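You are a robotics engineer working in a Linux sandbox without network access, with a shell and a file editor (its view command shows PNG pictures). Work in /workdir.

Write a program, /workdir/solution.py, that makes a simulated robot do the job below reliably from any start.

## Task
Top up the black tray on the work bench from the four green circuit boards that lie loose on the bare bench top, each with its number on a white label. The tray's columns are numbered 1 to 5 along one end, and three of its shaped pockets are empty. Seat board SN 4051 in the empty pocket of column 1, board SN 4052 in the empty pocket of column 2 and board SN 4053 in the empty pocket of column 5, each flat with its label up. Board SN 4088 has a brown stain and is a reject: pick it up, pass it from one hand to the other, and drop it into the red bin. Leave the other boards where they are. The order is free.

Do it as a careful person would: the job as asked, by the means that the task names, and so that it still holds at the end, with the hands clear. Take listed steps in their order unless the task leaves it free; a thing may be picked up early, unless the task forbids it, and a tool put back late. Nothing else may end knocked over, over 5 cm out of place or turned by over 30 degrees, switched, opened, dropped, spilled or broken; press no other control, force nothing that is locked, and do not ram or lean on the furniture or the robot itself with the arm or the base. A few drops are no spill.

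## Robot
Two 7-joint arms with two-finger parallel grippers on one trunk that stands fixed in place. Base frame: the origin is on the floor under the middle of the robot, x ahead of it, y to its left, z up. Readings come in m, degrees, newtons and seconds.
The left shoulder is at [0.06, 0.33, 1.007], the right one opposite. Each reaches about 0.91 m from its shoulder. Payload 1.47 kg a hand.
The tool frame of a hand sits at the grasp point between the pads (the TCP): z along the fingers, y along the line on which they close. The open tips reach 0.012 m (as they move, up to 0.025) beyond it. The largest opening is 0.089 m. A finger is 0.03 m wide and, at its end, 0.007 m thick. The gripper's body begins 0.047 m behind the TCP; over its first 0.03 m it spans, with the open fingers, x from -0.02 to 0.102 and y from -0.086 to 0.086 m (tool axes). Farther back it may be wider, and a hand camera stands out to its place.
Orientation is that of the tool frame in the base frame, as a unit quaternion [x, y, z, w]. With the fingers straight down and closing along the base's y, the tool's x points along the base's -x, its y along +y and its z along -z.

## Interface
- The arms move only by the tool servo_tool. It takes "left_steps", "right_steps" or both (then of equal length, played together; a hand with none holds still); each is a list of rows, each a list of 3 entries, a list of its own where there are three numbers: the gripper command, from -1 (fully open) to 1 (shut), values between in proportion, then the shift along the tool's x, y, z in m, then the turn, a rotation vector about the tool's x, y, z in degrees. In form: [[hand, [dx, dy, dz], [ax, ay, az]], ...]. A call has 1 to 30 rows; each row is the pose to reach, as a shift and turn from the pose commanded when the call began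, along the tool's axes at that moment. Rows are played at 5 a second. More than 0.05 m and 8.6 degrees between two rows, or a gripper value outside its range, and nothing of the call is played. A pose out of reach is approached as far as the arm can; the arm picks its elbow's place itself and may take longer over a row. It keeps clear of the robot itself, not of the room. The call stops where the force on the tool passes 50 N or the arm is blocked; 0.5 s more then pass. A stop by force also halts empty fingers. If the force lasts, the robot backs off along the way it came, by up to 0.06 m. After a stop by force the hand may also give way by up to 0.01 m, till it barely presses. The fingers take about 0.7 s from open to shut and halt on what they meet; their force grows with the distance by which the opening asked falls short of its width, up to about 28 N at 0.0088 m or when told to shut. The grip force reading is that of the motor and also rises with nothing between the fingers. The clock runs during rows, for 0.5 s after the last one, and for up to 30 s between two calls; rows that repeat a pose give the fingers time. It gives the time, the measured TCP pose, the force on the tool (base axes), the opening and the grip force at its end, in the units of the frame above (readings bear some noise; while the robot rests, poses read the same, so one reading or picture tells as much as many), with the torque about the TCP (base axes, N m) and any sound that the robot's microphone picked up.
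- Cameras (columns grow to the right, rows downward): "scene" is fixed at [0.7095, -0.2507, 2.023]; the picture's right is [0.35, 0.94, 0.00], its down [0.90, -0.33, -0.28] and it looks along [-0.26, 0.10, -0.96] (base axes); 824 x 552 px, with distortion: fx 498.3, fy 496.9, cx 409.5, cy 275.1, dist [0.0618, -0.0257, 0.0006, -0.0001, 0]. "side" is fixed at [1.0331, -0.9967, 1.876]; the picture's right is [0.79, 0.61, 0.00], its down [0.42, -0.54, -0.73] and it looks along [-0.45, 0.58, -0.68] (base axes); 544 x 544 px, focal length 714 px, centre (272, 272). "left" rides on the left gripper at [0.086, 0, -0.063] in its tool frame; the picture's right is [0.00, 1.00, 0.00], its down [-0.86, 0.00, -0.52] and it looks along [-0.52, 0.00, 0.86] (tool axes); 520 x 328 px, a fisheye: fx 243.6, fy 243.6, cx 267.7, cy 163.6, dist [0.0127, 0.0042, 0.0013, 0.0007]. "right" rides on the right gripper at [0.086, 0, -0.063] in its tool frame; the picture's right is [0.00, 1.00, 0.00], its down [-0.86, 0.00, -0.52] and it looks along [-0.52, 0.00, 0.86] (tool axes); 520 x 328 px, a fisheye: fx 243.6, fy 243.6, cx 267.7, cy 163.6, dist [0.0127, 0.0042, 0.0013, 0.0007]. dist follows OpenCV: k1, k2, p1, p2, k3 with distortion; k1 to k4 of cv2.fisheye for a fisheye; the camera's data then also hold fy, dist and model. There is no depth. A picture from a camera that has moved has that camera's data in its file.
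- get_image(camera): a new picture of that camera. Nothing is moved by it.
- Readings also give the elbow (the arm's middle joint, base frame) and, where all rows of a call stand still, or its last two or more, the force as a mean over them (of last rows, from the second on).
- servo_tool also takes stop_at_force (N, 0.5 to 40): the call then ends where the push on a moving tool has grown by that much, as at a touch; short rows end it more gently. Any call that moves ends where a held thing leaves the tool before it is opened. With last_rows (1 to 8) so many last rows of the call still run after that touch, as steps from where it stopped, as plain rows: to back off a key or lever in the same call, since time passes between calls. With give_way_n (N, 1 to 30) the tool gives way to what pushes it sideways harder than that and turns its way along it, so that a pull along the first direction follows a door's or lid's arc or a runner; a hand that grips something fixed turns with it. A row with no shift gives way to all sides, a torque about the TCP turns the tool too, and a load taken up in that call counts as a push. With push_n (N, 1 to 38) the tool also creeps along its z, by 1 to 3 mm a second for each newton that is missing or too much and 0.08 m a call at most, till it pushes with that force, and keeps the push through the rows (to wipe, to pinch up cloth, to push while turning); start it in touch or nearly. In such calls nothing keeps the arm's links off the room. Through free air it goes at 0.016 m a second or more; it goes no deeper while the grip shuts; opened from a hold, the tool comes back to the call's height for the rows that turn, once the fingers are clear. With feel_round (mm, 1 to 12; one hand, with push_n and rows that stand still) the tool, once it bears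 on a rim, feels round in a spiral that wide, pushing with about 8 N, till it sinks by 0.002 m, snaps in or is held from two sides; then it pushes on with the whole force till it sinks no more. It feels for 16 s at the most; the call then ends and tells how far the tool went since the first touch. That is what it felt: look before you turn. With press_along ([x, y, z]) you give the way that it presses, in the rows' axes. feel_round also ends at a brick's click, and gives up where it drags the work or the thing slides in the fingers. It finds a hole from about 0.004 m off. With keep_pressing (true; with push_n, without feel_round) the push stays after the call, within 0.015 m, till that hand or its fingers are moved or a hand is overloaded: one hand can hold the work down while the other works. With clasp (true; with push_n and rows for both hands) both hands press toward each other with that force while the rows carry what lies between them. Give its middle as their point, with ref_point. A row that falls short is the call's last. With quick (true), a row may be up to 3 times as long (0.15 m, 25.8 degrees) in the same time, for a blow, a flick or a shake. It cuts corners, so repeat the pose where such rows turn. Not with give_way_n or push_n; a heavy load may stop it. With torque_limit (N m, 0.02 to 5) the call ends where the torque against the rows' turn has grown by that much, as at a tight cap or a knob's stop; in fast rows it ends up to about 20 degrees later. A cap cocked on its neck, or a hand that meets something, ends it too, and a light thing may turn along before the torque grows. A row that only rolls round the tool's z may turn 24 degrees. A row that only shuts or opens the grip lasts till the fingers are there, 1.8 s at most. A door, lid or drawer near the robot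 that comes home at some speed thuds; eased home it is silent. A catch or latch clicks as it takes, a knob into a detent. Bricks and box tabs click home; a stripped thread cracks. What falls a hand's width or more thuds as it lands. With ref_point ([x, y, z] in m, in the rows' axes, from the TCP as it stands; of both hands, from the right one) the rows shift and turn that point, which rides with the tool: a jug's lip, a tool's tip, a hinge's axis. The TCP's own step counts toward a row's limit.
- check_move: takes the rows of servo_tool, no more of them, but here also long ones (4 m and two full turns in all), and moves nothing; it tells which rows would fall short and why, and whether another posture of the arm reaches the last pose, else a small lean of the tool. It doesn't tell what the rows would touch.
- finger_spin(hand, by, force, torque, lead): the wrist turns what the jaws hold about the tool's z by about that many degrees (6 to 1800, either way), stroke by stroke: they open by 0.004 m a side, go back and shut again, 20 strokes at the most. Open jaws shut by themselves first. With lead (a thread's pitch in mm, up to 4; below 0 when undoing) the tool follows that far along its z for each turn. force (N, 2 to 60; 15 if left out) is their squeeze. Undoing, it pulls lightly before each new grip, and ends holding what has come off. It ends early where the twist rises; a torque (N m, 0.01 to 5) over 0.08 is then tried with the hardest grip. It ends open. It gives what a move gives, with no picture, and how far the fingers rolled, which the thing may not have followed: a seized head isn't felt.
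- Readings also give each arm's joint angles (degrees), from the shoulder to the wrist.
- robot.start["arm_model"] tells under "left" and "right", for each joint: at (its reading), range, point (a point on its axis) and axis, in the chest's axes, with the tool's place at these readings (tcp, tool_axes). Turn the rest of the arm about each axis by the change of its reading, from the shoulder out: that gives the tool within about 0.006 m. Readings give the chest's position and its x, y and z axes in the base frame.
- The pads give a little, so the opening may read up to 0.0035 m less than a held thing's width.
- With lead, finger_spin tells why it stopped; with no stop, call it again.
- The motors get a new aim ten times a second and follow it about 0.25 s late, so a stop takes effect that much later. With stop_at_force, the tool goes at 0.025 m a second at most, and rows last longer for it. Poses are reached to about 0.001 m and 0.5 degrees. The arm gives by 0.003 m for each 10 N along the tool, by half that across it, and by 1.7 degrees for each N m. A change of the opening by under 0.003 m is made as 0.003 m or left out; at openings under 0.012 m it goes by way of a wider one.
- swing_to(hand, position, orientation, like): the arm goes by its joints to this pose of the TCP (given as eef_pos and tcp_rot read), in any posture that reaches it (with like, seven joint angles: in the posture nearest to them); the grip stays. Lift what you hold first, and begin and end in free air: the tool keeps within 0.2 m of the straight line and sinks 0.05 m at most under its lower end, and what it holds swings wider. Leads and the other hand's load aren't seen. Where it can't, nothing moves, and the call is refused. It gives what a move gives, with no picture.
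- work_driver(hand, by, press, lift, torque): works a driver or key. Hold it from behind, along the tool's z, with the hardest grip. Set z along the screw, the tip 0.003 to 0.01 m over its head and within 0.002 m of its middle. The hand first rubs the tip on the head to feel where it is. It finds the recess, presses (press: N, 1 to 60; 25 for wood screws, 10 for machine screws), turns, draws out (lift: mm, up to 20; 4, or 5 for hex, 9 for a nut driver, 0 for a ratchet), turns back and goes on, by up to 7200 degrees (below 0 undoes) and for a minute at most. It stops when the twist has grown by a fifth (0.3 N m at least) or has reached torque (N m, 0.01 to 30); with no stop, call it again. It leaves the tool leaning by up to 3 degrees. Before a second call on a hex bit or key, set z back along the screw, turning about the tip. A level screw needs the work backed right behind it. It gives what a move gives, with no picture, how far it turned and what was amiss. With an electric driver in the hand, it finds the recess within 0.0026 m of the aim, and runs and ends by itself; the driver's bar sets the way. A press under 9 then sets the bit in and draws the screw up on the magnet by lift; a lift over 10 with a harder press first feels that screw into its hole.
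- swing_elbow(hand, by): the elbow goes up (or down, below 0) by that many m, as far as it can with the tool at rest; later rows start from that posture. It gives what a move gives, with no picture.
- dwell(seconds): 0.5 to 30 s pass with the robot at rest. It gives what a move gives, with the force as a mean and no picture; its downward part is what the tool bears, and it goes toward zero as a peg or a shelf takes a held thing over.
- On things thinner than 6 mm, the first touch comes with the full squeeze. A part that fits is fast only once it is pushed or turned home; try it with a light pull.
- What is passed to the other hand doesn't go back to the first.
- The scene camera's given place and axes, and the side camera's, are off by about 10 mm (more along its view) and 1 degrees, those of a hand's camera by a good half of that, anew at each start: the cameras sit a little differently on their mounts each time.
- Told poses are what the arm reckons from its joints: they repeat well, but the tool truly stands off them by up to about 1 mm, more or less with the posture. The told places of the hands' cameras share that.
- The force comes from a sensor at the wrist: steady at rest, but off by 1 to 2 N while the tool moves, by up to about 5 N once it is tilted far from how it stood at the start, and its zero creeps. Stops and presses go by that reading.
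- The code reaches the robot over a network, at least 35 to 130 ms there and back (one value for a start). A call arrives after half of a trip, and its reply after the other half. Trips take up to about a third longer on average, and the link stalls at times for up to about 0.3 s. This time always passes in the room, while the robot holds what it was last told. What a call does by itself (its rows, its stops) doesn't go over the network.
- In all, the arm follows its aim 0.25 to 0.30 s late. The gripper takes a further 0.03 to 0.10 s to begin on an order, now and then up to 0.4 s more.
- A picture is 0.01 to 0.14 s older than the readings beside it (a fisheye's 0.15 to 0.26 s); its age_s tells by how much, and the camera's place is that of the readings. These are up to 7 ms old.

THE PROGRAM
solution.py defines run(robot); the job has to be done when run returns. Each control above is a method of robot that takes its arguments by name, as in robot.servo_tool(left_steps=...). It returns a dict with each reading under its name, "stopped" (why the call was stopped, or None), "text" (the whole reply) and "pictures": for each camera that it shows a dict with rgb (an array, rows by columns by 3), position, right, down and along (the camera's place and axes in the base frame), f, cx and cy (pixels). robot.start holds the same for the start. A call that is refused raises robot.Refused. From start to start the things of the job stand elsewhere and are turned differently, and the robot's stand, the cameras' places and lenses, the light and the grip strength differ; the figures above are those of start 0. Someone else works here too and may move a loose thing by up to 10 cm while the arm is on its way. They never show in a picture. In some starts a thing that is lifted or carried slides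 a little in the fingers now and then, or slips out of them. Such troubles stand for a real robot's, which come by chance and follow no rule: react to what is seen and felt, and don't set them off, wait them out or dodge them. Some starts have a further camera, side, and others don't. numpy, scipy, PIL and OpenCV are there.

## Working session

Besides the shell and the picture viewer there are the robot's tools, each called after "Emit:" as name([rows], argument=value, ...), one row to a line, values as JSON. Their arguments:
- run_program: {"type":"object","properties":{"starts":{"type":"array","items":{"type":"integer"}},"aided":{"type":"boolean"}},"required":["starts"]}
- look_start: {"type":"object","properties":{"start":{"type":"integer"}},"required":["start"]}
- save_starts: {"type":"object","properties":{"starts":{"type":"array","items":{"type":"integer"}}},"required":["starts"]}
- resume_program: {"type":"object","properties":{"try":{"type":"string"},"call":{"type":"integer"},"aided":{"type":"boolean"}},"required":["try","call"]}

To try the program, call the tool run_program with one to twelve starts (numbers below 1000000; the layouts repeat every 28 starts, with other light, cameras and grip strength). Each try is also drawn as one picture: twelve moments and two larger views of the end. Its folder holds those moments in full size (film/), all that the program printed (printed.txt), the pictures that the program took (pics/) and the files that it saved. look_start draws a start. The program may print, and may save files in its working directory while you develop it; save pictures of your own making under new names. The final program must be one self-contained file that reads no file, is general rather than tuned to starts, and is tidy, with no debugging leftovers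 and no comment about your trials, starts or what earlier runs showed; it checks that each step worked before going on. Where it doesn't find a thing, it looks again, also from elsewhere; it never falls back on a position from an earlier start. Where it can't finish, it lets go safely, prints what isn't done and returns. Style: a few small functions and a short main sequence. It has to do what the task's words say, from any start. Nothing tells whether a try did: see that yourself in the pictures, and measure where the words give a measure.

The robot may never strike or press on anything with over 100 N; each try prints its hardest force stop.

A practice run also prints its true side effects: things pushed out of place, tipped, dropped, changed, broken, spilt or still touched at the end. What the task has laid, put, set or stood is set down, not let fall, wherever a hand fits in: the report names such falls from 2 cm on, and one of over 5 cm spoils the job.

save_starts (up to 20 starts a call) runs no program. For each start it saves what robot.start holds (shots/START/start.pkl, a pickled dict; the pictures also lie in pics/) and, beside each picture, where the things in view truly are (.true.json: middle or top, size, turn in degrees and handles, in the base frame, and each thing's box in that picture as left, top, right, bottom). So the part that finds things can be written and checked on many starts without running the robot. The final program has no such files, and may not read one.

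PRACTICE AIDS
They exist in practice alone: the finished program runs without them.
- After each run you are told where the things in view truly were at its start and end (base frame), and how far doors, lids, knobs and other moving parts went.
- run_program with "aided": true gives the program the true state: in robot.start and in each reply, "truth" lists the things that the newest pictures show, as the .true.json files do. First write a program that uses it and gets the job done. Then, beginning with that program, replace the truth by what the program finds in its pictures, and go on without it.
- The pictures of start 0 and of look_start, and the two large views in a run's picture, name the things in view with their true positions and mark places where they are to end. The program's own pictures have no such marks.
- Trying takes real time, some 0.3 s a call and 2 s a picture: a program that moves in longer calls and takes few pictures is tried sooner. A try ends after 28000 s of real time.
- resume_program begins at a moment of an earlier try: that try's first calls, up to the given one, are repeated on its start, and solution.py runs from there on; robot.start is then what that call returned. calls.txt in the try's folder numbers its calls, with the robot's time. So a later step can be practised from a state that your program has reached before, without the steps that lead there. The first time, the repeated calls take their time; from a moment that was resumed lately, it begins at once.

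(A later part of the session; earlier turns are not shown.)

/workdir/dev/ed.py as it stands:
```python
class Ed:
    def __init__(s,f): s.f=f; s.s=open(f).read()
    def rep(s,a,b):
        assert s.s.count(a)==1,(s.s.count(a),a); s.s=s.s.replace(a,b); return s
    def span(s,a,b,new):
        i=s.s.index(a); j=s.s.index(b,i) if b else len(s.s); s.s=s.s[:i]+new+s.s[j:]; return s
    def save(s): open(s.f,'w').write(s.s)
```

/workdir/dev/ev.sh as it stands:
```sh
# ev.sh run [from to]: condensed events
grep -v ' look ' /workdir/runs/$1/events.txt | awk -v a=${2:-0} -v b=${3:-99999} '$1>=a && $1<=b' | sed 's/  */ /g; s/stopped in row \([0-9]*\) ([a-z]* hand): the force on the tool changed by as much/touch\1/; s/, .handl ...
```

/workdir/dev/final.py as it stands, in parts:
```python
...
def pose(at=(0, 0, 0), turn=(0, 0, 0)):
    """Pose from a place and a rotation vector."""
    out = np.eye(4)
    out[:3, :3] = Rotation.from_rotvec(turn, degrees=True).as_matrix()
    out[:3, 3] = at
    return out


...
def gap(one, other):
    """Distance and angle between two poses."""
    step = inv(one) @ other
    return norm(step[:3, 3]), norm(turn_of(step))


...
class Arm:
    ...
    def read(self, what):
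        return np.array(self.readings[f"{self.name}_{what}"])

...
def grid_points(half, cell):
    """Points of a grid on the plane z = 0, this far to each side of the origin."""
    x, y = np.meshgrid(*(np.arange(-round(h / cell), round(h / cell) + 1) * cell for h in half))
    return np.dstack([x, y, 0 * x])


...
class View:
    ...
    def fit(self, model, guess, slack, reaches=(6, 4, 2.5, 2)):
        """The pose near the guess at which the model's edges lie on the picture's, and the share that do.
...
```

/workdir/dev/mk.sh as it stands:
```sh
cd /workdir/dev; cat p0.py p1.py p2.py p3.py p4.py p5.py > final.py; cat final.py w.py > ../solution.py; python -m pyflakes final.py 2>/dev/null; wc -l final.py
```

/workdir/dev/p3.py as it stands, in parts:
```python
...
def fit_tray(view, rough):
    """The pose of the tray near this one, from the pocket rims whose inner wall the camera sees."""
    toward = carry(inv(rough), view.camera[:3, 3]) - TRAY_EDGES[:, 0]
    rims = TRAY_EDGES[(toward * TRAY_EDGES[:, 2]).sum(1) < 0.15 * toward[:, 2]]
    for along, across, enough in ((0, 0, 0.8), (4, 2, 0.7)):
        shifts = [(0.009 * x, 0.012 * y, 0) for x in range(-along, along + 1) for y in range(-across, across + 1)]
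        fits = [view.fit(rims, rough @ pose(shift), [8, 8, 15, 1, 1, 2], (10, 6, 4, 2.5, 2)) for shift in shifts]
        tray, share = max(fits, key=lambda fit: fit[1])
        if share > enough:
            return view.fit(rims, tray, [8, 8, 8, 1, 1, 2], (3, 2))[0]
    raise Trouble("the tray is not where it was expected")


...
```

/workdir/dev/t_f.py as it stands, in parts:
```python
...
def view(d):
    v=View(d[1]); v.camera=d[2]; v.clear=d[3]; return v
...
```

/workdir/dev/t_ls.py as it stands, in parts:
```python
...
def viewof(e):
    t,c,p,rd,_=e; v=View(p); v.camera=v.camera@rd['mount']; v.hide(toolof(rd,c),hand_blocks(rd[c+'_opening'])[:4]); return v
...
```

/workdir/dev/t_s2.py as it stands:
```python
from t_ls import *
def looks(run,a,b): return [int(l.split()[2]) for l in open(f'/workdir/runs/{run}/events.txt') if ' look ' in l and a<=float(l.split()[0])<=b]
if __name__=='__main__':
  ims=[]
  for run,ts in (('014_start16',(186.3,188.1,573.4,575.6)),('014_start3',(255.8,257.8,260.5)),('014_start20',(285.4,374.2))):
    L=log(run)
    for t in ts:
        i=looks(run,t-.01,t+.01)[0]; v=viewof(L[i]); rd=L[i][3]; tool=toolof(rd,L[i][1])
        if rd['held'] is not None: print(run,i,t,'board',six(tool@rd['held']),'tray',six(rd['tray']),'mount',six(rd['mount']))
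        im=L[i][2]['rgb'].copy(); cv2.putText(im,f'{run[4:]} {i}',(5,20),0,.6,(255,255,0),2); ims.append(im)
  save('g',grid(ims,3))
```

```bash
cd /workdir/dev; python - <<'E'
from ed import Ed
Ed('p3.py').span('    for along, across, enough in','        if share > enough:','''    for reach, enough in ((0, 0.8), (4, 0.7)):
        shifts = grid_points((reach, reach), 1).reshape(-1, 3) * (0.009, 0.012, 0)
        fits = [view.fit(rims, rough @ pose(shift), [8, 8, 15, 1, 1, 2], (10, 6, 4, 2.5, 2)) for shift in shifts]
        tray, share = max(fits, key=lambda fit: fit[1] - 40 * gap(rough, fit[0])[0] ** 2)
''').save()
E
grep -n -A14 'def fit_tray' p3.py; cat > t_x.py <<'E'
from t_s2 import *
import glob,os,time
from multiprocessing import Pool
def one(d):
    run=d.split('/')[-2]
    L=log(run); E=open(f'/workdir/runs/{run}/events.txt').read().split('\n')
    k=[j for j,l in enumerate(E) if 'survey tray' in l][0]
    i=int(E[k-1].split()[2]); rough=L[i][3]['tray']; t=np.array(E[k].split('[')[1].split(']')[0].split(),float)
    v=viewof(L[i]); tray=pose(t[:3]/1000,t[3:]); out=[]; rng=np.random.default_rng(int(run.split('t')[-1]))
    for dy in (20,36,44):
        g=rough.copy(); g[:2,3]=tray[:2,3]+[rng.normal(0,.012),dy/1000*rng.choice([-1,1])]
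        try: out.append(round(gap(fit_tray(v,g),tray)[0]*1000))
        except Trouble: out.append(-1)
    return out
t0=time.time()
r=np.array(Pool(2).map(one,[d for d in sorted(glob.glob('/workdir/runs/0[12]*/log.pkl')) if d.split('/')[-2][:3] in ('014','015','016','020','022')]))
print(r.T,time.time()-t0)
E
python t_x.py
```

```text
95:def fit_tray(view, rough):
96-    """The pose of the tray near this one, from the pocket rims whose inner wall the camera sees."""
97-    toward = carry(inv(rough), view.camera[:3, 3]) - TRAY_EDGES[:, 0]
98-    rims = TRAY_EDGES[(toward * TRAY_EDGES[:, 2]).sum(1) < 0.15 * toward[:, 2]]
99-    for reach, enough in ((0, 0.8), (4, 0.7)):
100-        shifts = grid_points((reach, reach), 1).reshape(-1, 3) * (0.009, 0.012, 0)
101-        fits = [view.fit(rims, rough @ pose(shift), [8, 8, 15, 1, 1, 2], (10, 6, 4, 2.5, 2)) for shift in shifts]
102-        tray, share = max(fits, key=lambda fit: fit[1] - 40 * gap(rough, fit[0])[0] ** 2)
103-        if share > enough:
104-            return view.fit(rims, tray, [8, 8, 8, 1, 1, 2], (3, 2))[0]
105-    raise Trouble("the tray is not where it was expected")
106-
107-
108-def green_area(view, frame, half):
109-    """How many square centimetres of this rectangle show the green of a board."""
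[[0 0 0 0 0 0 0 1 1 0 0 0 0 0 0 0 0 0 0 0 0 0 0 0 0 0 0 0 0 0 0 0 0 0 0 0 1 0 0 0 0 0 0 1 0 1 0 1 0 0]
 [1 1 0 0 0 0 0 1 0 0 0 0 0 0 0 0 0 0 0 0 0 0 0 0 0 0 0 0 0 0 0 0 0 0 0 0 1 0 0 0 0 0 0 1 0 1 0 0 0 0]
 [1 1 0 0 0 0 0 0 1 0 0 0 0 0 0 0 0 0 0 0 0 0 0 0 0 0 0 0 0 0 0 0 0 0 0 0 1 0 0 0 0 0 0 1 0 1 0 1 0 0]] 119.9679958820343
```

```bash
cd /workdir/dev; sh mk.sh
```

```text
1226 final.py
```

Emit:
run_program(starts=[313,314,315,316,317,318,319,320,321,322,323,324])

```text
start 313: the program ran to its end; ended at 433 s after 237 calls; force stops 0; side effects: none; picture: runs/023_start313/film.png
truly, at the start (base frame, m): circuit board middle [0.44, 0.235, 0.887], turned -170.0 degrees; rework bin middle [0.39, -0.448, 0.91], turned 14.0 degrees; circuit board middle [0.47, 0.356, 0.887], turned 84.0 degrees; station tray pocket B1 top [0.565, -0.002, 0.911], turned -89.0 degrees; circuit board middle [0.548, 0.167, 0.887], turned -49.0 degrees; station tray pocket B2 top [0.566, -0.076, 0.911], turned -89.0 degrees; circuit board middle [0.708, -0.459, 0.887], turned 35.0 degrees; station tray pocket A5 top [0.457, -0.298, 0.911], turned -89.0 degrees; circuit board middle [0.456, -0.223, 0.918], turned -89.0 degrees; circuit board middle [0.452, -0.003, 0.918], turned -89.0 degrees; circuit board middle [0.454, -0.15, 0.918], turned -90.0 degrees; circuit board middle [0.453, -0.076, 0.918], turned -90.0 degrees; circuit board middle [0.567, -0.222, 0.918], turned -89.0 degrees; tester power switch middle [0.647, 0.21, 0.966], turned to 0.0 degrees (shut 0.0, open 90.0); circuit board middle [0.567, -0.149, 0.918], turned -89.0 degrees; circuit board middle [0.569, -0.295, 0.918], turned -89.0 degrees
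truly, at the end (base frame, m): circuit board middle [0.366, -0.45, 0.891], turned -77.0 degrees; rework bin middle [0.39, -0.448, 0.91], turned 14.0 degrees; circuit board middle [0.565, -0.003, 0.918], turned -89.0 degrees; station tray pocket B1 top [0.565, -0.002, 0.911], turned -89.0 degrees; circuit board middle [0.566, -0.077, 0.918], turned -89.0 degrees; station tray pocket B2 top [0.566, -0.076, 0.911], turned -89.0 degrees; circuit board middle [0.456, -0.299, 0.918], turned -90.0 degrees; station tray pocket A5 top [0.457, -0.298, 0.911], turned -89.0 degrees; black far button middle [0.394, -0.63, 0.904], slid to -0.0 (shut 0.0, open 0.004); white near button middle [0.394, -0.58, 0.904], slid to -0.0 (shut 0.0, open 0.004); red stop button middle [0.405, -0.745, 0.918], slid to 0.0 (shut 0.0, open 0.007)
truly, parts that move: tester power switch turns from 0 (shut) to 90 (open) degrees: 0 at the start, 0 to 0 on the way, 0 at the end; green start button slides from 0 (shut) to 4 (open) mm: -0 at the start, -0 to -0 on the way, -0 at the end; white near button slides from 0 (shut) to 4 (open) mm: -0 at the start, -0 to -0 on the way, -0 at the end; black far button slides from 0 (shut) to 4 (open) mm: -0 at the start, -0 to -0 on the way, -0 at the end; red stop button slides from 0 (shut) to 7 (open) mm: 0 at the start, 0 to 0 on the way, 0 at the end; drive switch turns from 0 (shut) to 90 (open) degrees: 0 at the start, 0 to 0 on the way, 0 at the end; clamp switch turns from 0 (shut) to 90 (open) degrees: 0 at the start, 0 to 0 on the way, 0 at the end; test probes slides from 0 (shut) to 3 (open) mm: -0 at the start, -0 to -0 on the way, -0 at the end
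done 4053 100
done 4052 247
done 4088 349
done 4051 422

start 314: the program ran to its end; ended at 415 s after 236 calls; force stops 0; side effects: none; picture: runs/023_start314/film.png
truly, at the start (base frame, m): circuit board middle [0.44, 0.111, 0.887], turned 11.0 degrees; rework bin middle [0.46, -0.485, 0.91], turned 180.0 degrees; circuit board middle [0.536, 0.264, 0.887], turned -96.0 degrees; station tray pocket B1 top [0.61, -0.038, 0.911], turned -90.0 degrees; circuit board middle [0.584, 0.164, 0.887], turned 138.0 degrees; station tray pocket B2 top [0.61, -0.112, 0.911], turned -90.0 degrees; circuit board middle [0.685, -0.571, 0.887], turned 167.0 degrees; station tray pocket A5 top [0.498, -0.332, 0.911], turned -90.0 degrees; circuit board middle [0.498, -0.185, 0.918], turned -91.0 degrees; circuit board middle [0.498, -0.038, 0.918], turned -90.0 degrees; circuit board middle [0.498, -0.258, 0.918], turned -90.0 degrees; circuit board middle [0.498, -0.111, 0.918], turned -91.0 degrees; tester power switch middle [0.697, 0.16, 0.966], turned to 0.0 degrees (shut 0.0, open 90.0); circuit board middle [0.61, -0.186, 0.918], turned -90.0 degrees; circuit board middle [0.61, -0.258, 0.918], turned -90.0 degrees; circuit board middle [0.61, -0.332, 0.918], turned -89.0 degrees
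truly, at the end (base frame, m): circuit board middle [0.436, -0.48, 0.891], turned -89.0 degrees; rework bin middle [0.46, -0.485, 0.91], turned 180.0 degrees; circuit board middle [0.61, -0.039, 0.918], turned -90.0 degrees; station tray pocket B1 top [0.61, -0.038, 0.911], turned -90.0 degrees; circuit board middle [0.61, -0.111, 0.918], turned -90.0 degrees; station tray pocket B2 top [0.61, -0.112, 0.911], turned -90.0 degrees; circuit board middle [0.498, -0.331, 0.918], turned -89.0 degrees; station tray pocket A5 top [0.498, -0.332, 0.911], turned -90.0 degrees
truly, parts that move: tester power switch turns from 0 (shut) to 90 (open) degrees: 0 at the start, 0 to 0 on the way, 0 at the end; green start button slides from 0 (shut) to 4 (open) mm: -0 at the start, -0 to -0 on the way, -0 at the end; white near button slides from 0 (shut) to 4 (open) mm: -0 at the start, -0 to -0 on the way, -0 at the end; black far button slides from 0 (shut) to 4 (open) mm: -0 at the start, -0 to -0 on the way, -0 at the end; red stop button slides from 0 (shut) to 7 (open) mm: 0 at the start, 0 to 0 on the way, 0 at the end; drive switch turns from 0 (shut) to 90 (open) degrees: 0 at the start, 0 to 0 on the way, 0 at the end; clamp switch turns from 0 (shut) to 90 (open) degrees: 0 at the start, 0 to 0 on the way, 0 at the end; tester lid turns from 0 (shut) to 100 (open) degrees: 100 at the start, 100 to 100 on the way, 100 at the end
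Setback: the board slipped out of the left hand
done 4088 196
done 4051 270
done 4052 353
done 4053 408

start 315: the program ran to its end; ended at 512 s after 273 calls; force stops 0; side effects: none; picture: runs/023_start315/film.png
truly, at the start (base frame, m): circuit board middle [0.475, 0.517, 0.887], turned -107.0 degrees; rework bin middle [0.458, -0.477, 0.91], turned -179.0 degrees; circuit board middle [0.561, 0.343, 0.887], turned -131.0 degrees; station tray pocket B1 top [0.61, 0.04, 0.914], turned -90.0 degrees; circuit board middle [0.559, 0.199, 0.887], turned 120.0 degrees; station tray pocket B2 top [0.61, -0.034, 0.913], turned -90.0 degrees; circuit board middle [0.757, -0.424, 0.887], turned -164.0 degrees; station tray pocket A5 top [0.498, -0.254, 0.911], turned -90.0 degrees; circuit board middle [0.498, -0.18, 0.919], turned -90.0 degrees; circuit board middle [0.498, -0.107, 0.919], turned -91.0 degrees; circuit board middle [0.498, -0.034, 0.92], turned -91.0 degrees; circuit board middle [0.498, 0.04, 0.92], turned -90.0 degrees; circuit board middle [0.61, -0.18, 0.919], turned -90.0 degrees; circuit board middle [0.61, -0.254, 0.918], turned -89.0 degrees; circuit board middle [0.61, -0.108, 0.919], turned -90.0 degrees
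truly, at the end (base frame, m): circuit board middle [0.439, -0.479, 0.891], turned -83.0 degrees; rework bin middle [0.457, -0.477, 0.91], turned -179.0 degrees; circuit board middle [0.611, 0.039, 0.92], turned -90.0 degrees; station tray pocket B1 top [0.61, 0.04, 0.914], turned -90.0 degrees; circuit board middle [0.61, -0.034, 0.92], turned -91.0 degrees; station tray pocket B2 top [0.61, -0.034, 0.913], turned -90.0 degrees; circuit board middle [0.497, -0.257, 0.918], turned -90.0 degrees; station tray pocket A5 top [0.498, -0.254, 0.911], turned -90.0 degrees
truly, parts that move: white near button slides from 0 (shut) to 4 (open) mm: -0 at the start, -0 to -0 on the way, -0 at the end; black far button slides from 0 (shut) to 4 (open) mm: -0 at the start, -0 to -0 on the way, -0 at the end; red stop button slides from 0 (shut) to 7 (open) mm: 0 at the start, 0 to 0 on the way, 0 at the end; drive switch turns from 0 (shut) to 90 (open) degrees: 0 at the start, 0 to 0 on the way, 0 at the end; clamp switch turns from 0 (shut) to 90 (open) degrees: 0 at the start, 0 to 0 on the way, 0 at the end; tester power switch turns from 0 (shut) to 90 (open) degrees: 0 at the start, 0 to 0 on the way, 0 at the end; green start button slides from 0 (shut) to 4 (open) mm: -0 at the start, -0 to -0 on the way, -0 at the end; test probes slides from 0 (shut) to 3 (open) mm: -0 at the start, -0 to -0 on the way, -0 at the end
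Setback: the board is not where it was expected
Setback: the board slipped out of the left hand
done 4052 228
done 4053 297
done 4051 390
done 4088 508

start 316: the program ran to its end; ended at 442 s after 252 calls; force stops 0; side effects: none; picture: runs/023_start316/film.png
truly, at the start (base frame, m): circuit board middle [0.515, 0.425, 0.887], turned 65.0 degrees; rework bin middle [0.6, -0.464, 0.91], turned 6.0 degrees; circuit board middle [0.608, 0.133, 0.887], turned 82.0 degrees; station tray pocket B1 top [0.61, 0.005, 0.911], turned -90.0 degrees; circuit board middle [0.556, 0.279, 0.887], turned -35.0 degrees; station tray pocket B2 top [0.61, -0.069, 0.911], turned -90.0 degrees; circuit board middle [0.796, -0.421, 0.887], turned -121.0 degrees; station tray pocket A5 top [0.498, -0.289, 0.911], turned -90.0 degrees; circuit board middle [0.498, -0.215, 0.918], turned -90.0 degrees; circuit board middle [0.498, 0.005, 0.918], turned -90.0 degrees; circuit board middle [0.498, -0.142, 0.918], turned -91.0 degrees; circuit board middle [0.498, -0.068, 0.918], turned -91.0 degrees; circuit board middle [0.61, -0.215, 0.918], turned -90.0 degrees; tester power switch middle [0.697, 0.21, 0.966], turned to 0.0 degrees (shut 0.0, open 90.0); circuit board middle [0.61, -0.143, 0.918], turned -90.0 degrees; circuit board middle [0.61, -0.289, 0.918], turned -89.0 degrees
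truly, at the end (base frame, m): circuit board middle [0.578, -0.466, 0.891], turned -69.0 degrees; rework bin middle [0.599, -0.464, 0.91], turned 6.0 degrees; circuit board middle [0.61, 0.006, 0.918], turned -90.0 degrees; station tray pocket B1 top [0.61, 0.005, 0.911], turned -90.0 degrees; circuit board middle [0.612, -0.069, 0.918], turned -90.0 degrees; station tray pocket B2 top [0.61, -0.069, 0.911], turned -90.0 degrees; circuit board middle [0.498, -0.289, 0.918], turned -90.0 degrees; station tray pocket A5 top [0.498, -0.289, 0.911], turned -90.0 degrees
truly, parts that move: tester power switch turns from 0 (shut) to 90 (open) degrees: 0 at the start, 0 to 0 on the way, 0 at the end; green start button slides from 0 (shut) to 4 (open) mm: -0 at the start, -0 to -0 on the way, -0 at the end; white near button slides from 0 (shut) to 4 (open) mm: -0 at the start, -0 to -0 on the way, -0 at the end; black far button slides from 0 (shut) to 4 (open) mm: -0 at the start, -0 to -0 on the way, -0 at the end; red stop button slides from 0 (shut) to 7 (open) mm: 0 at the start, 0 to 0 on the way, 0 at the end; drive switch turns from 0 (shut) to 90 (open) degrees: 0 at the start, 0 to 0 on the way, 0 at the end; clamp switch turns from 0 (shut) to 90 (open) degrees: 0 at the start, 0 to 0 on the way, 0 at the end; test probes slides from 0 (shut) to 3 (open) mm: -0 at the start, -0 to -0 on the way, -0 at the end
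done 4051 111
Setback: the board is not where it was expected
done 4053 258
done 4052 341
done 4088 437

start 317: the program ran to its end; ended at 369 s after 212 calls; force stops 0; side effects: none; picture: runs/023_start317/film.png
truly, at the start (base frame, m): circuit board middle [0.449, 0.451, 0.887], turned -103.0 degrees; rework bin middle [0.46, -0.454, 0.91], turned 180.0 degrees; circuit board middle [0.525, 0.303, 0.887], turned 65.0 degrees; station tray pocket B1 top [0.61, -0.007, 0.911], turned -90.0 degrees; circuit board middle [0.484, 0.138, 0.887], turned 42.0 degrees; station tray pocket B2 top [0.61, -0.081, 0.911], turned -90.0 degrees; circuit board middle [0.816, -0.48, 0.887], turned 123.0 degrees; station tray pocket A5 top [0.498, -0.301, 0.911], turned -90.0 degrees; circuit board middle [0.498, -0.227, 0.918], turned -90.0 degrees; circuit board middle [0.498, -0.154, 0.918], turned -91.0 degrees; circuit board middle [0.498, -0.08, 0.918], turned -91.0 degrees; circuit board middle [0.498, -0.007, 0.918], turned -90.0 degrees; circuit board middle [0.61, -0.227, 0.918], turned -90.0 degrees; circuit board middle [0.61, -0.155, 0.918], turned -90.0 degrees; circuit board middle [0.61, -0.301, 0.918], turned -89.0 degrees; tester power switch middle [0.697, 0.21, 0.966], turned to 0.0 degrees (shut 0.0, open 90.0)
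truly, at the end (base frame, m): circuit board middle [0.433, -0.449, 0.891], turned -98.0 degrees; rework bin middle [0.46, -0.454, 0.91], turned 180.0 degrees; circuit board middle [0.612, -0.008, 0.918], turned -91.0 degrees; station tray pocket B1 top [0.61, -0.007, 0.911], turned -90.0 degrees; circuit board middle [0.611, -0.081, 0.918], turned -90.0 degrees; station tray pocket B2 top [0.61, -0.081, 0.911], turned -90.0 degrees; circuit board middle [0.499, -0.302, 0.918], turned -90.0 degrees; station tray pocket A5 top [0.498, -0.301, 0.911], turned -90.0 degrees
truly, parts that move: tester power switch turns from 0 (shut) to 90 (open) degrees: 0 at the start, 0 to 0 on the way, 0 at the end; green start button slides from 0 (shut) to 4 (open) mm: -0 at the start, -0 to -0 on the way, -0 at the end; white near button slides from 0 (shut) to 4 (open) mm: -0 at the start, -0 to -0 on the way, -0 at the end; black far button slides from 0 (shut) to 4 (open) mm: -0 at the start, -0 to -0 on the way, -0 at the end; red stop button slides from 0 (shut) to 7 (open) mm: 0 at the start, 0 to 0 on the way, 0 at the end; drive switch turns from 0 (shut) to 90 (open) degrees: 0 at the start, 0 to 0 on the way, 0 at the end; clamp switch turns from 0 (shut) to 90 (open) degrees: 0 at the start, 0 to 0 on the way, 0 at the end; red air valve turns from 0 (shut) to 90 (open) degrees: 0 at the start, 0 to 0 on the way, 0 at the end
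done 4052 122
done 4053 180
done 4051 261
done 4088 365

start 318: the program ran to its end; ended at 322 s after 180 calls; force stops 0; side effects: none; picture: runs/023_start318/film.png
truly, at the start (base frame, m): circuit board middle [0.551, 0.429, 0.887], turned -26.0 degrees; rework bin middle [0.443, -0.389, 0.91], turned 116.0 degrees; circuit board middle [0.564, 0.28, 0.887], turned -169.0 degrees; station tray pocket B1 top [0.61, 0.08, 0.911], turned -90.0 degrees; circuit board middle [0.43, 0.38, 0.887], turned -84.0 degrees; station tray pocket B2 top [0.61, 0.006, 0.911], turned -90.0 degrees; circuit board middle [0.81, -0.345, 0.887], turned 133.0 degrees; station tray pocket A5 top [0.498, -0.214, 0.911], turned -90.0 degrees; circuit board middle [0.498, -0.14, 0.918], turned -90.0 degrees; circuit board middle [0.498, -0.067, 0.918], turned -91.0 degrees; circuit board middle [0.498, 0.007, 0.918], turned -91.0 degrees; circuit board middle [0.498, 0.08, 0.918], turned -90.0 degrees; circuit board middle [0.61, -0.14, 0.918], turned -90.0 degrees; circuit board middle [0.61, -0.068, 0.918], turned -90.0 degrees; circuit board middle [0.61, -0.214, 0.918], turned -89.0 degrees; station tray middle [0.66, -0.067, 0.917], turned -90.0 degrees
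truly, at the end (base frame, m): circuit board middle [0.449, -0.407, 0.891], turned 21.0 degrees; rework bin middle [0.443, -0.389, 0.91], turned 116.0 degrees; circuit board middle [0.61, 0.081, 0.918], turned -90.0 degrees; station tray pocket B1 top [0.61, 0.08, 0.911], turned -90.0 degrees; circuit board middle [0.609, 0.007, 0.918], turned -90.0 degrees; station tray pocket B2 top [0.61, 0.006, 0.911], turned -90.0 degrees; circuit board middle [0.499, -0.215, 0.918], turned -90.0 degrees; station tray pocket A5 top [0.498, -0.214, 0.911], turned -90.0 degrees
truly, parts that move: white near button slides from 0 (shut) to 4 (open) mm: -0 at the start, -0 to -0 on the way, -0 at the end; drive switch turns from 0 (shut) to 90 (open) degrees: 0 at the start, 0 to 0 on the way, 0 at the end; black far button slides from 0 (shut) to 4 (open) mm: -0 at the start, -0 to -0 on the way, -0 at the end; clamp switch turns from 0 (shut) to 90 (open) degrees: 0 at the start, 0 to 0 on the way, 0 at the end; red stop button slides from 0 (shut) to 7 (open) mm: 0 at the start, 0 to 0 on the way, 0 at the end; tester power switch turns from 0 (shut) to 90 (open) degrees: 0 at the start, 0 to 0 on the way, 0 at the end; green start button slides from 0 (shut) to 4 (open) mm: -0 at the start, -0 to -0 on the way, -0 at the end; yellow read button slides from 0 (shut) to 4 (open) mm: -0 at the start, -0 to -0 on the way, -0 at the end
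done 4053 96
done 4051 168
done 4052 224
done 4088 317

start 319: the program ran to its end; ended at 937 s after 1008 calls; force stops 0; side effects: cart board c3 is still touched; picture: runs/023_start319/film.png
truly, at the start (base frame, m): circuit board middle [0.468, 0.197, 0.887], turned -17.0 degrees; rework bin middle [0.627, -0.484, 0.91], turned -6.0 degrees; circuit board middle [0.653, 0.389, 0.887], turned -46.0 degrees; station tray pocket B1 top [0.66, 0.031, 0.911], turned -90.0 degrees; circuit board middle [0.645, 0.217, 0.887], turned 110.0 degrees; station tray pocket B2 top [0.66, -0.042, 0.911], turned -90.0 degrees; circuit board middle [0.792, -0.395, 0.887], turned 72.0 degrees; station tray pocket A5 top [0.548, -0.263, 0.911], turned -90.0 degrees; circuit board middle [0.548, 0.032, 0.918], turned -90.0 degrees; circuit board middle [0.548, -0.042, 0.918], turned -91.0 degrees; circuit board middle [0.548, -0.116, 0.918], turned -91.0 degrees; circuit board middle [0.548, -0.189, 0.918], turned -90.0 degrees; tester power switch middle [0.747, 0.16, 0.966], turned to 0.0 degrees (shut 0.0, open 90.0); circuit board middle [0.66, -0.117, 0.918], turned -90.0 degrees; circuit board middle [0.66, -0.189, 0.918], turned -90.0 degrees
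truly, at the end (base frame, m): circuit board middle [0.602, -0.478, 0.891], turned -81.0 degrees; rework bin middle [0.627, -0.484, 0.91], turned -6.0 degrees; circuit board middle [0.653, 0.389, 0.887], turned -46.0 degrees; station tray pocket B1 top [0.66, 0.031, 0.911], turned -90.0 degrees; circuit board middle [0.658, -0.043, 0.918], turned -90.0 degrees; station tray pocket B2 top [0.66, -0.042, 0.911], turned -90.0 degrees; circuit board middle [0.823, -0.437, 1.071], turned 54.0 degrees; station tray pocket A5 top [0.548, -0.263, 0.911], turned -90.0 degrees; circuit board middle [0.772, -0.262, 0.918], turned -89.0 degrees; circuit board middle [0.884, -0.263, 0.918], turned -91.0 degrees; circuit board middle [0.661, -0.262, 0.918], turned -89.0 degrees; circuit board middle [0.772, -0.189, 0.918], turned -90.0 degrees; circuit board middle [0.884, -0.19, 0.918], turned -90.0 degrees; circuit board middle [0.66, -0.189, 0.918], turned -90.0 degrees; drive switch middle [0.595, -0.635, 0.909], turned to 0.0 degrees (shut 0.0, open 90.0); circuit board middle [0.772, -0.116, 0.918], turned -90.0 degrees
truly, parts that move: tester power switch turns from 0 (shut) to 90 (open) degrees: 0 at the start, 0 to 0 on the way, 0 at the end; green start button slides from 0 (shut) to 4 (open) mm: -0 at the start, -0 to -0 on the way, -0 at the end; white near button slides from 0 (shut) to 4 (open) mm: -0 at the start, -0 to -0 on the way, -0 at the end; black far button slides from 0 (shut) to 4 (open) mm: -0 at the start, -0 to -0 on the way, -0 at the end; drive switch turns from 0 (shut) to 90 (open) degrees: 0 at the start, 0 to 0 on the way, 0 at the end; clamp switch turns from 0 (shut) to 90 (open) degrees: 0 at the start, 0 to 0 on the way, 0 at the end;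 red stop button slides from 0 (shut) to 7 (open) mm: 0 at the start, 0 to 0 on the way, 0 at the end
g moved
SWING
Setback: it found no way there; nothing moved
SWING
Setback: it found no way there; nothing moved
SWING
Setback: it found no way there; nothing moved
SWING
Setback: it found no way there; nothing moved
SWING
Setback: it found no way there; nothing moved
SWING
Setback: it found no way there; nothing moved
SWING
Setback: it found no way there; nothing moved
SWING
Setback: it found no way there; nothing moved
SWING
Setback: it found no way there; nothing moved
SWING
Setback: it found no way there; nothing moved
SWING
Setback: it found no way there; nothing moved
SWING
Setback: it found no way there; nothing moved
SWING
Setback: it found no way there; nothing moved
SWING
Setback: it found no way there; nothing moved
SWING
Setback: it found no way there; nothing moved
SWING
Setback: it found no way there; nothing moved
SWING
Setback: it found no way there; nothing moved
SWING
Setback: it found no way there; nothing moved
SWING
Setback: it found no way there; nothing moved
SWING
Setback: it found no way there; nothing moved
SWING
Setback: it found no way there; nothing moved
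SWING
Setback: it found no way there; nothing moved
SWING
Setback: it found no way there; nothing moved
SWING
Setback: it found no way there; nothing moved
SWING
Setback: it found no way there; nothing moved
SWING
Setback: it found no way there; nothing moved
SWING
Setback: it found no way there; nothing moved
SWING
Setback: it found no way there; nothing moved
SWING
Setback: it found no way there; nothing moved
SWING
Setback: it found no way there; nothing moved
SWING
Setback: it found no way there; nothing moved
SWING
Setback: it found no way there; nothing moved
SWING
Setback: it found no way there; nothing moved
SWING
Setback: it found no way there; nothing moved
SWING
Setback: it found no way there; nothing moved
SWING
Setback: it found no way there; nothing moved
SWING
Setback: it found no way there; nothing moved
SWING
Setback: it found no way there; nothing moved
SWING
Setback: it found no way there; nothing moved
SWING
Setback: it found no way there; nothing moved
SWING
Setback: it found no way there; nothing moved
SWING
Setback: it found no way there; nothing moved
SWING
Setback: it found no way there; nothing moved
SWING
Setback: it found no way there; nothing moved
SWING
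Setback: it found no way there; nothing moved
SWING
Setback: it found no way there; nothing moved
SWING
Setback: it found no way there; nothing moved
Not done: board SN 4051
Not done: board SN 4053

start 320: the program ran to its end; ended at 384 s after 210 calls; force stops 0; side effects: none; picture: runs/023_start320/film.png
truly, at the start (base frame, m): circuit board middle [0.436, 0.446, 0.887], turned 68.0 degrees; rework bin middle [0.497, -0.44, 0.91], turned 1.0 degrees; circuit board middle [0.537, 0.282, 0.887], turned 0.0 degrees; station tray pocket B1 top [0.61, 0.001, 0.911], turned -90.0 degrees; circuit board middle [0.422, 0.276, 0.887], turned -4.0 degrees; station tray pocket B2 top [0.61, -0.072, 0.911], turned -90.0 degrees; circuit board middle [0.725, -0.469, 0.887], turned 123.0 degrees; station tray pocket A5 top [0.498, -0.293, 0.911], turned -90.0 degrees; circuit board middle [0.498, 0.002, 0.918], turned -90.0 degrees; circuit board middle [0.498, -0.146, 0.918], turned -91.0 degrees; circuit board middle [0.498, -0.219, 0.918], turned -90.0 degrees; circuit board middle [0.498, -0.072, 0.918], turned -91.0 degrees; tester power switch middle [0.697, 0.21, 0.966], turned to 0.0 degrees (shut 0.0, open 90.0); circuit board middle [0.61, -0.147, 0.918], turned -90.0 degrees; circuit board middle [0.61, -0.219, 0.918], turned -90.0 degrees; circuit board middle [0.611, -0.292, 0.918], turned -89.0 degrees
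truly, at the end (base frame, m): circuit board middle [0.469, -0.437, 0.891], turned -86.0 degrees; rework bin middle [0.497, -0.44, 0.91], turned 1.0 degrees; circuit board middle [0.61, 0.0, 0.918], turned -90.0 degrees; station tray pocket B1 top [0.61, 0.001, 0.911], turned -90.0 degrees; circuit board middle [0.609, -0.072, 0.918], turned -89.0 degrees; station tray pocket B2 top [0.61, -0.073, 0.911], turned -90.0 degrees; circuit board middle [0.498, -0.293, 0.918], turned -89.0 degrees; station tray pocket A5 top [0.498, -0.293, 0.911], turned -90.0 degrees
truly, parts that move: tester power switch turns from 0 (shut) to 90 (open) degrees: 0 at the start, 0 to 0 on the way, 0 at the end; green start button slides from 0 (shut) to 4 (open) mm: -0 at the start, -0 to -0 on the way, -0 at the end; white near button slides from 0 (shut) to 4 (open) mm: -0 at the start, -0 to -0 on the way, -0 at the end; black far button slides from 0 (shut) to 4 (open) mm: -0 at the start, -0 to -0 on the way, -0 at the end; drive switch turns from 0 (shut) to 90 (open) degrees: 0 at the start, 0 to 0 on the way, 0 at the end; clamp switch turns from 0 (shut) to 90 (open) degrees: 0 at the start, 0 to 0 on the way, 0 at the end; red stop button slides from 0 (shut) to 7 (open) mm: 0 at the start, 0 to 0 on the way, 0 at the end
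Setback: the board is not where it was expected
done 4053 129
done 4052 203
done 4051 281
done 4088 379

start 321: the program ran to its end; ended at 320 s after 190 calls; force stops 0; side effects: none; picture: runs/023_start321/film.png
truly, at the start (base frame, m): circuit board middle [0.466, 0.476, 0.887], turned -171.0 degrees; rework bin middle [0.46, -0.269, 0.91], turned 180.0 degrees; circuit board middle [0.573, 0.454, 0.887], turned -85.0 degrees; station tray pocket B1 top [0.61, 0.178, 0.911], turned -90.0 degrees; circuit board middle [0.583, 0.333, 0.887], turned 116.0 degrees; station tray pocket B2 top [0.61, 0.104, 0.911], turned -90.0 degrees; circuit board middle [0.778, -0.409, 0.887], turned 95.0 degrees; station tray pocket A5 top [0.498, -0.116, 0.911], turned -90.0 degrees; circuit board middle [0.498, -0.042, 0.918], turned -90.0 degrees; circuit board middle [0.498, 0.178, 0.918], turned -90.0 degrees; circuit board middle [0.498, 0.031, 0.918], turned -91.0 degrees; circuit board middle [0.498, 0.105, 0.918], turned -91.0 degrees; circuit board middle [0.61, -0.116, 0.918], turned -89.0 degrees; circuit board middle [0.61, -0.042, 0.918], turned -90.0 degrees; white near button middle [0.444, -0.38, 0.904], slid to -0.0 (shut 0.0, open 0.004); circuit board middle [0.61, 0.03, 0.918], turned -90.0 degrees
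truly, at the end (base frame, m): circuit board middle [0.432, -0.265, 0.891], turned -92.0 degrees; rework bin middle [0.46, -0.269, 0.91], turned 180.0 degrees; circuit board middle [0.611, 0.178, 0.918], turned -90.0 degrees; station tray pocket B1 top [0.61, 0.178, 0.911], turned -90.0 degrees; circuit board middle [0.61, 0.105, 0.918], turned -89.0 degrees; station tray pocket B2 top [0.61, 0.104, 0.911], turned -90.0 degrees; circuit board middle [0.497, -0.116, 0.918], turned -90.0 degrees; station tray pocket A5 top [0.498, -0.116, 0.911], turned -90.0 degrees
truly, parts that move: white near button slides from 0 (shut) to 4 (open) mm: -0 at the start, -0 to -0 on the way, -0 at the end; drive switch turns from 0 (shut) to 90 (open) degrees: 0 at the start, 0 to 0 on the way, 0 at the end; black far button slides from 0 (shut) to 4 (open) mm: -0 at the start, -0 to -0 on the way, -0 at the end; red stop button slides from 0 (shut) to 7 (open) mm: 0 at the start, 0 to 0 on the way, 0 at the end; clamp switch turns from 0 (shut) to 90 (open) degrees: 0 at the start, 0 to 0 on the way, 0 at the end; red air valve turns from 0 (shut) to 90 (open) degrees: 0 at the start, 0 to 0 on the way, 0 at the end; tester power switch turns from 0 (shut) to 90 (open) degrees: 0 at the start, 0 to 0 on the way, 0 at the end; green start button slides from 0 (shut) to 4 (open) mm: -0 at the start, -0 to -0 on the way, -0 at the end
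done 4052 102
done 4051 150
done 4053 217
done 4088 314

start 322: the program ran to its end; ended at 355 s after 202 calls; force stops 0; side effects: none; picture: runs/023_start322/film.png
truly, at the start (base frame, m): circuit board middle [0.438, 0.568, 0.887], turned 61.0 degrees; rework bin middle [0.549, -0.455, 0.91], turned 170.0 degrees; circuit board middle [0.588, 0.33, 0.887], turned 7.0 degrees; station tray pocket B1 top [0.61, 0.095, 0.914], turned -90.0 degrees; circuit board middle [0.481, 0.248, 0.887], turned 167.0 degrees; station tray pocket B2 top [0.61, 0.021, 0.913], turned -90.0 degrees; circuit board middle [0.759, -0.469, 0.887], turned 50.0 degrees; station tray pocket A5 top [0.498, -0.199, 0.911], turned -90.0 degrees; circuit board middle [0.498, 0.096, 0.92], turned -90.0 degrees; circuit board middle [0.498, -0.124, 0.919], turned -90.0 degrees; circuit board middle [0.498, 0.023, 0.92], turned -91.0 degrees; circuit board middle [0.498, -0.051, 0.919], turned -91.0 degrees; circuit board middle [0.61, -0.198, 0.918], turned -91.0 degrees; circuit board middle [0.61, -0.124, 0.919], turned -90.0 degrees; tester power switch middle [0.697, 0.21, 0.966], turned to 0.0 degrees (shut 0.0, open 90.0); circuit board middle [0.61, -0.051, 0.919], turned -90.0 degrees
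truly, at the end (base frame, m): circuit board middle [0.525, -0.449, 0.891], turned -89.0 degrees; rework bin middle [0.548, -0.455, 0.91], turned 170.0 degrees; circuit board middle [0.61, 0.095, 0.92], turned -90.0 degrees; station tray pocket B1 top [0.61, 0.095, 0.914], turned -90.0 degrees; circuit board middle [0.611, 0.02, 0.92], turned -90.0 degrees; station tray pocket B2 top [0.61, 0.021, 0.913], turned -90.0 degrees; circuit board middle [0.498, -0.199, 0.918], turned -90.0 degrees; station tray pocket A5 top [0.498, -0.199, 0.911], turned -90.0 degrees
truly, parts that move: tester power switch turns from 0 (shut) to 90 (open) degrees: 0 at the start, 0 to 0 on the way, 0 at the end; white near button slides from 0 (shut) to 4 (open) mm: -0 at the start, -0 to -0 on the way, -0 at the end; black far button slides from 0 (shut) to 4 (open) mm: -0 at the start, -0 to -0 on the way, -0 at the end; drive switch turns from 0 (shut) to 90 (open) degrees: 0 at the start, 0 to 0 on the way, 0 at the end; clamp switch turns from 0 (shut) to 90 (open) degrees: 0 at the start, 0 to 0 on the way, 0 at the end; red stop button slides from 0 (shut) to 7 (open) mm: 0 at the start, 0 to 0 on the way, 0 at the end; green start button slides from 0 (shut) to 4 (open) mm: -0 at the start, -0 to -0 on the way, -0 at the end; red air valve turns from 0 (shut) to 90 (open) degrees: 0 at the start, 0 to 0 on the way, 0 at the end
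done 4052 107
Setback: the board is not where it was expected
done 4053 204
done 4051 262
done 4088 350

start 323: the program ran to its end; ended at 1082 s after 568 calls; force stops 0; side effects: cart board c2 on the floor; cart board c2 was dropped, not set down; picture: runs/023_start323/film.png
truly, at the start (base frame, m): circuit board middle [0.539, 0.313, 0.887], turned 122.0 degrees; rework bin middle [0.46, -0.521, 0.91], turned 180.0 degrees; circuit board middle [0.574, 0.184, 0.887], turned 30.0 degrees; station tray pocket B1 top [0.61, -0.077, 0.911], turned -90.0 degrees; circuit board middle [0.426, 0.06, 0.887], turned -74.0 degrees; station tray pocket B2 top [0.61, -0.151, 0.911], turned -90.0 degrees; circuit board middle [0.674, -0.585, 0.887], turned -137.0 degrees; station tray pocket A5 top [0.498, -0.371, 0.911], turned -90.0 degrees; circuit board middle [0.498, -0.297, 0.918], turned -90.0 degrees; circuit board middle [0.498, -0.224, 0.918], turned -91.0 degrees; circuit board middle [0.498, -0.077, 0.918], turned -90.0 degrees; circuit board middle [0.497, -0.15, 0.918], turned -91.0 degrees; circuit board middle [0.61, -0.297, 0.918], turned -90.0 degrees; circuit board middle [0.61, -0.371, 0.918], turned -89.0 degrees; circuit board middle [0.61, -0.225, 0.918], turned -90.0 degrees; station tray middle [0.66, -0.224, 0.917], turned -90.0 degrees
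truly, at the end (base frame, m): circuit board middle [0.435, -0.514, 0.891], turned -94.0 degrees; rework bin middle [0.46, -0.521, 0.91], turned 180.0 degrees; circuit board middle [0.612, -0.079, 0.918], turned -90.0 degrees; station tray pocket B1 top [0.61, -0.077, 0.911], turned -90.0 degrees; circuit board middle [0.212, 0.176, 0.007], turned 35.0 degrees; station tray pocket B2 top [0.61, -0.151, 0.911], turned -90.0 degrees; circuit board middle [0.498, -0.371, 0.918], turned -91.0 degrees; station tray pocket A5 top [0.498, -0.371, 0.911], turned -90.0 degrees
truly, parts that move: green start button slides from 0 (shut) to 4 (open) mm: -0 at the start, -0 to -0 on the way, -0 at the end; white near button slides from 0 (shut) to 4 (open) mm: -0 at the start, -0 to -0 on the way, -0 at the end; black far button slides from 0 (shut) to 4 (open) mm: -0 at the start, -0 to -0 on the way, -0 at the end; drive switch turns from 0 (shut) to 90 (open) degrees: 0 at the start, 0 to 0 on the way, 0 at the end; clamp switch turns from 0 (shut) to 90 (open) degrees: 0 at the start, 0 to 0 on the way, 0 at the end; tester power switch turns from 0 (shut) to 90 (open) degrees: 0 at the start, 0 to 0 on the way, 0 at the end; red stop button slides from 0 (shut) to 7 (open) mm: 0 at the start, 0 to 0 on the way, 0 at the end; red air valve turns from 0 (shut) to 90 (open) degrees: 0 at the start, 0 to 0 on the way, 0 at the end
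Setback: the board slipped out of the right hand
done 4051 206
done 4053 264
done 4088 362
Not done: board SN 4052

start 324: the program ran to its end; ended at 410 s after 222 calls; force stops 0; side effects: none; picture: runs/023_start324/film.png
truly, at the start (base frame, m): circuit board middle [0.527, 0.404, 0.887], turned 94.0 degrees; rework bin middle [0.534, -0.449, 0.91], turned 166.0 degrees; circuit board middle [0.533, 0.244, 0.887], turned 36.0 degrees; station tray pocket B1 top [0.61, 0.009, 0.911], turned -90.0 degrees; circuit board middle [0.471, 0.132, 0.887], turned 94.0 degrees; station tray pocket B2 top [0.61, -0.065, 0.911], turned -90.0 degrees; circuit board middle [0.661, -0.668, 0.887], turned -57.0 degrees; station tray pocket A5 top [0.498, -0.285, 0.911], turned -90.0 degrees; circuit board middle [0.498, -0.211, 0.918], turned -90.0 degrees; circuit board middle [0.498, 0.009, 0.918], turned -90.0 degrees; circuit board middle [0.498, -0.138, 0.918], turned -91.0 degrees; circuit board middle [0.498, -0.064, 0.918], turned -91.0 degrees; circuit board middle [0.61, -0.211, 0.918], turned -90.0 degrees; circuit board middle [0.61, -0.285, 0.918], turned -89.0 degrees; circuit board middle [0.61, -0.139, 0.918], turned -90.0 degrees
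truly, at the end (base frame, m): circuit board middle [0.515, -0.446, 0.891], turned -101.0 degrees; rework bin middle [0.534, -0.449, 0.91], turned 166.0 degrees; circuit board middle [0.611, 0.009, 0.918], turned -91.0 degrees; station tray pocket B1 top [0.61, 0.009, 0.911], turned -90.0 degrees; circuit board middle [0.61, -0.065, 0.918], turned -90.0 degrees; station tray pocket B2 top [0.61, -0.065, 0.911], turned -90.0 degrees; circuit board middle [0.497, -0.284, 0.918], turned -90.0 degrees; station tray pocket A5 top [0.498, -0.285, 0.911], turned -90.0 degrees
truly, parts that move: green start button slides from 0 (shut) to 4 (open) mm: -0 at the start, -0 to -0 on the way, -0 at the end; tester power switch turns from 0 (shut) to 90 (open) degrees: 0 at the start, 0 to 0 on the way, 0 at the end; white near button slides from 0 (shut) to 4 (open) mm: -0 at the start, -0 to -0 on the way, -0 at the end; black far button slides from 0 (shut) to 4 (open) mm: -0 at the start, -0 to -0 on the way, -0 at the end; red stop button slides from 0 (shut) to 7 (open) mm: 0 at the start, 0 to 0 on the way, 0 at the end; drive switch turns from 0 (shut) to 90 (open) degrees: 0 at the start, 0 to 0 on the way, 0 at the end; clamp switch turns from 0 (shut) to 90 (open) degrees: 0 at the start, 0 to 0 on the way, 0 at the end; test probes slides from 0 (shut) to 3 (open) mm: -0 at the start, -0 to -0 on the way, -0 at the end
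done 4052 165
done 4051 247
done 4053 310
done 4088 405
```

```bash
cd /workdir/dev; sh ev.sh 023_start319 | awk '/DONE/{n++} n>=2' | head -24 | cut -c1-230; grep SWING ../runs/023_start319/events.txt | head -4 | sed 's/  */ /g'; echo; sh ev.sh 023_start323 0 135
```

```text
 313.0 DONE 4052
 331.7 loose [ 851. -463. 910.] [ 850.3 -462.8 883.9 2.7 1.7 -14.8]
 342.8 read [0.22 0.16 0. 1.53]
 342.8 IDENT 4053 [ 851.1 -463.1 880.4 0.5 -1.2 -15. ]
 342.8 SLIDE [ 851.1 -463.1 880.4 0.5 -1.2 -15. ] [ 819.3 -431.2 880.1 0. 0. -50. ]
 351.8 opening right 0.0 [-0.2 0. -0.4]
 360.1 STOP right ['slide', 'make_room'] stopped in row 12 (right hand): the force on the tool changed by as mu [0.1 0. 0.4] [ 0.8511 -0.4608 0.9107] []
 364.0 slid True
 371.8 loose [ 819. -431. 910.] [ 821.7 -436.4 880.7 0.2 -1.7 -35.9]
 384.1 read [1.31 1.01 0. 2.7 ]
 384.1 IDENT 4053 [ 822. -437. 880.8 1.8 -1.2 -35.8]
 384.1 PICK right [ 822. -437. 880.8 1.8 -1.2 -35.8] 180/-20 3.2 goal [168. 147. 8. -0. 0. 0.]
 403.7 opening right 0.0348 [ 0.4 -0.2 -0.4]
 405.0 hold change [-2.2 -2.3 8.8 -6.9 16.8 3.9] share 0.37
 406.5 SWING right ['travel', 'convey', 'seat'] [ -7.32 0.73 0.95 -9.76 -19.06 151.63] [ 8.07 0.53 0.97 0.86 37.28 -13.09] [ -3.1 41.5 -2.4 67. -11.1 53.3 -143.7]
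 414.5 STOP right ['let_go', 'attempt', '<module>'] stopped in row 15 (right hand): the force on the tool changed by as mu [ 0.6 -0.3 -0.3] [ 0.7885 -0.4232 0.9142] []
 441.1 survey tray [ 715.2 -115.6 911.1 -0.1 -0.1 -179.9] bin [ 628.2 -478.6 880.1 0. 0. 172. ] boards [[651, 391, -137], [824, -436, -35]]
 449.5 loose [ 819. -436. 910.] [ 822.7 -436.6 883.9 5.3 1.6 -35.7]
 460.9 read [1.44 1.1 0. 2.75]
 460.9 IDENT 4053 [ 822.8 -436.5 880.2 1.7 -1.2 -35.5]
 460.9 PICK right [ 822.8 -436.5 880.2 1.7 -1.2 -35.5] 180/-20 3.3 goal [168. 147. 8. -0. 0. -0.]
 480.4 opening right 0.0348 [ 0.5 -0.2 -0.6]
 481.6 hold change [-0.8 -1. 1.7 -1.6 2.3 0.3] share 0.61
 483.1 SWING right ['travel', 'convey', 'seat'] [ -7.32 0.74 0.95 -9.67 -19.32 151.74] [ 8.35 0.53 0.99 1.47 22.53 -8.83] [ -18. 43.6 22.1 65.9 -31. 56.7 -134.9]
 69.6 SWING right ['travel', 'convey', 'seat', 'handle'] [-5.2 0.7 0.99 28.6 -7.26 77.45] [ 8.68 0.53 0.99 -29.31 4.45 -98.91] [-16. 47.9 2.6 48.4 27.8 81.8 -90. ]
 406.5 SWING right ['travel', 'convey', 'seat', 'handle'] [ -7.32 0.73 0.95 -9.76 -19.06 151.63] [ 8.07 0.53 0.97 0.86 37.28 -13.09] [ -3.1 41.5 -2.4 67. -11.1 53.3 -143.7]
 483.1 SWING right ['travel', 'convey', 'seat', 'handle'] [ -7.32 0.74 0.95 -9.67 -19.32 151.74] [ 8.35 0.53 0.99 1.47 22.53 -8.83] [ -18. 43.6 22.1 65.9 -31. 56.7 -134.9]
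 560.8 SWING right ['travel', 'convey', 'seat', 'handle'] [ -7.26 0.73 0.95 -9.34 -19.59 151.31] [ 8.36 0.53 0.98 1.32 22.96 -8.73] [ -30.8 49.8 46.6 65.1 -51.3 63.3 -126.9]

 39.3 survey tray [ 667.3 -224. 911. 0.1 0.1 -179.9] bin [ 463.3 -515. 880. 0. 0. 0. ] boards [[673, -581, 138], [423, 60, -161], [570, 183, -59], [537, 315, 36]]
 56.4 loose [424. 61. 910.] [ 425.6 60.5 881.4 -0.7 -0.7 -163.4]
 68.8 read [0.67 0. 0.84 2.32]
 68.8 IDENT 4052 [ 426.6 61.5 880.9 -0.2 -2.6 -163.5]
 68.8 PICK right [ 426.6 61.5 880.9 -0.2 -2.6 -163.5] 90/0 1.1 goal [ 56. -73.5 8. -0. -0. -0. ]
 99.3 opening right 0.0172 [0.1 0.3 0. ]
 100.6 hold change [ 0.6 -0.3 -1.3 -0.6 -1.5 0.7] share 0.64
 102.3 TROUBLE the board slipped out of the right hand ['travel', 'convey', 'seat']
 102.3 STOP right ['travel', 'convey', 'seat'] stopped in row 5 (right hand): the held thing left the tool; the comma [ 0.3 0.1 -0.5] [0.4566 0.0797 1.0381] []
 103.6 STOP right ['set_opening', 'release', 'let_go'] None [ 0.2 0.2 -0.2] [0.4565 0.0798 1.038 ] ['heard: thud']
 122.5 survey tray [ 666.8 -224.2 911.7 0.4 0.5 -180. ] bin [ 462.8 -515.2 880.7 0. 0. 0. ] boards [[672, -581, 138], [570, 183, -60], [537, 315, 36]]
```

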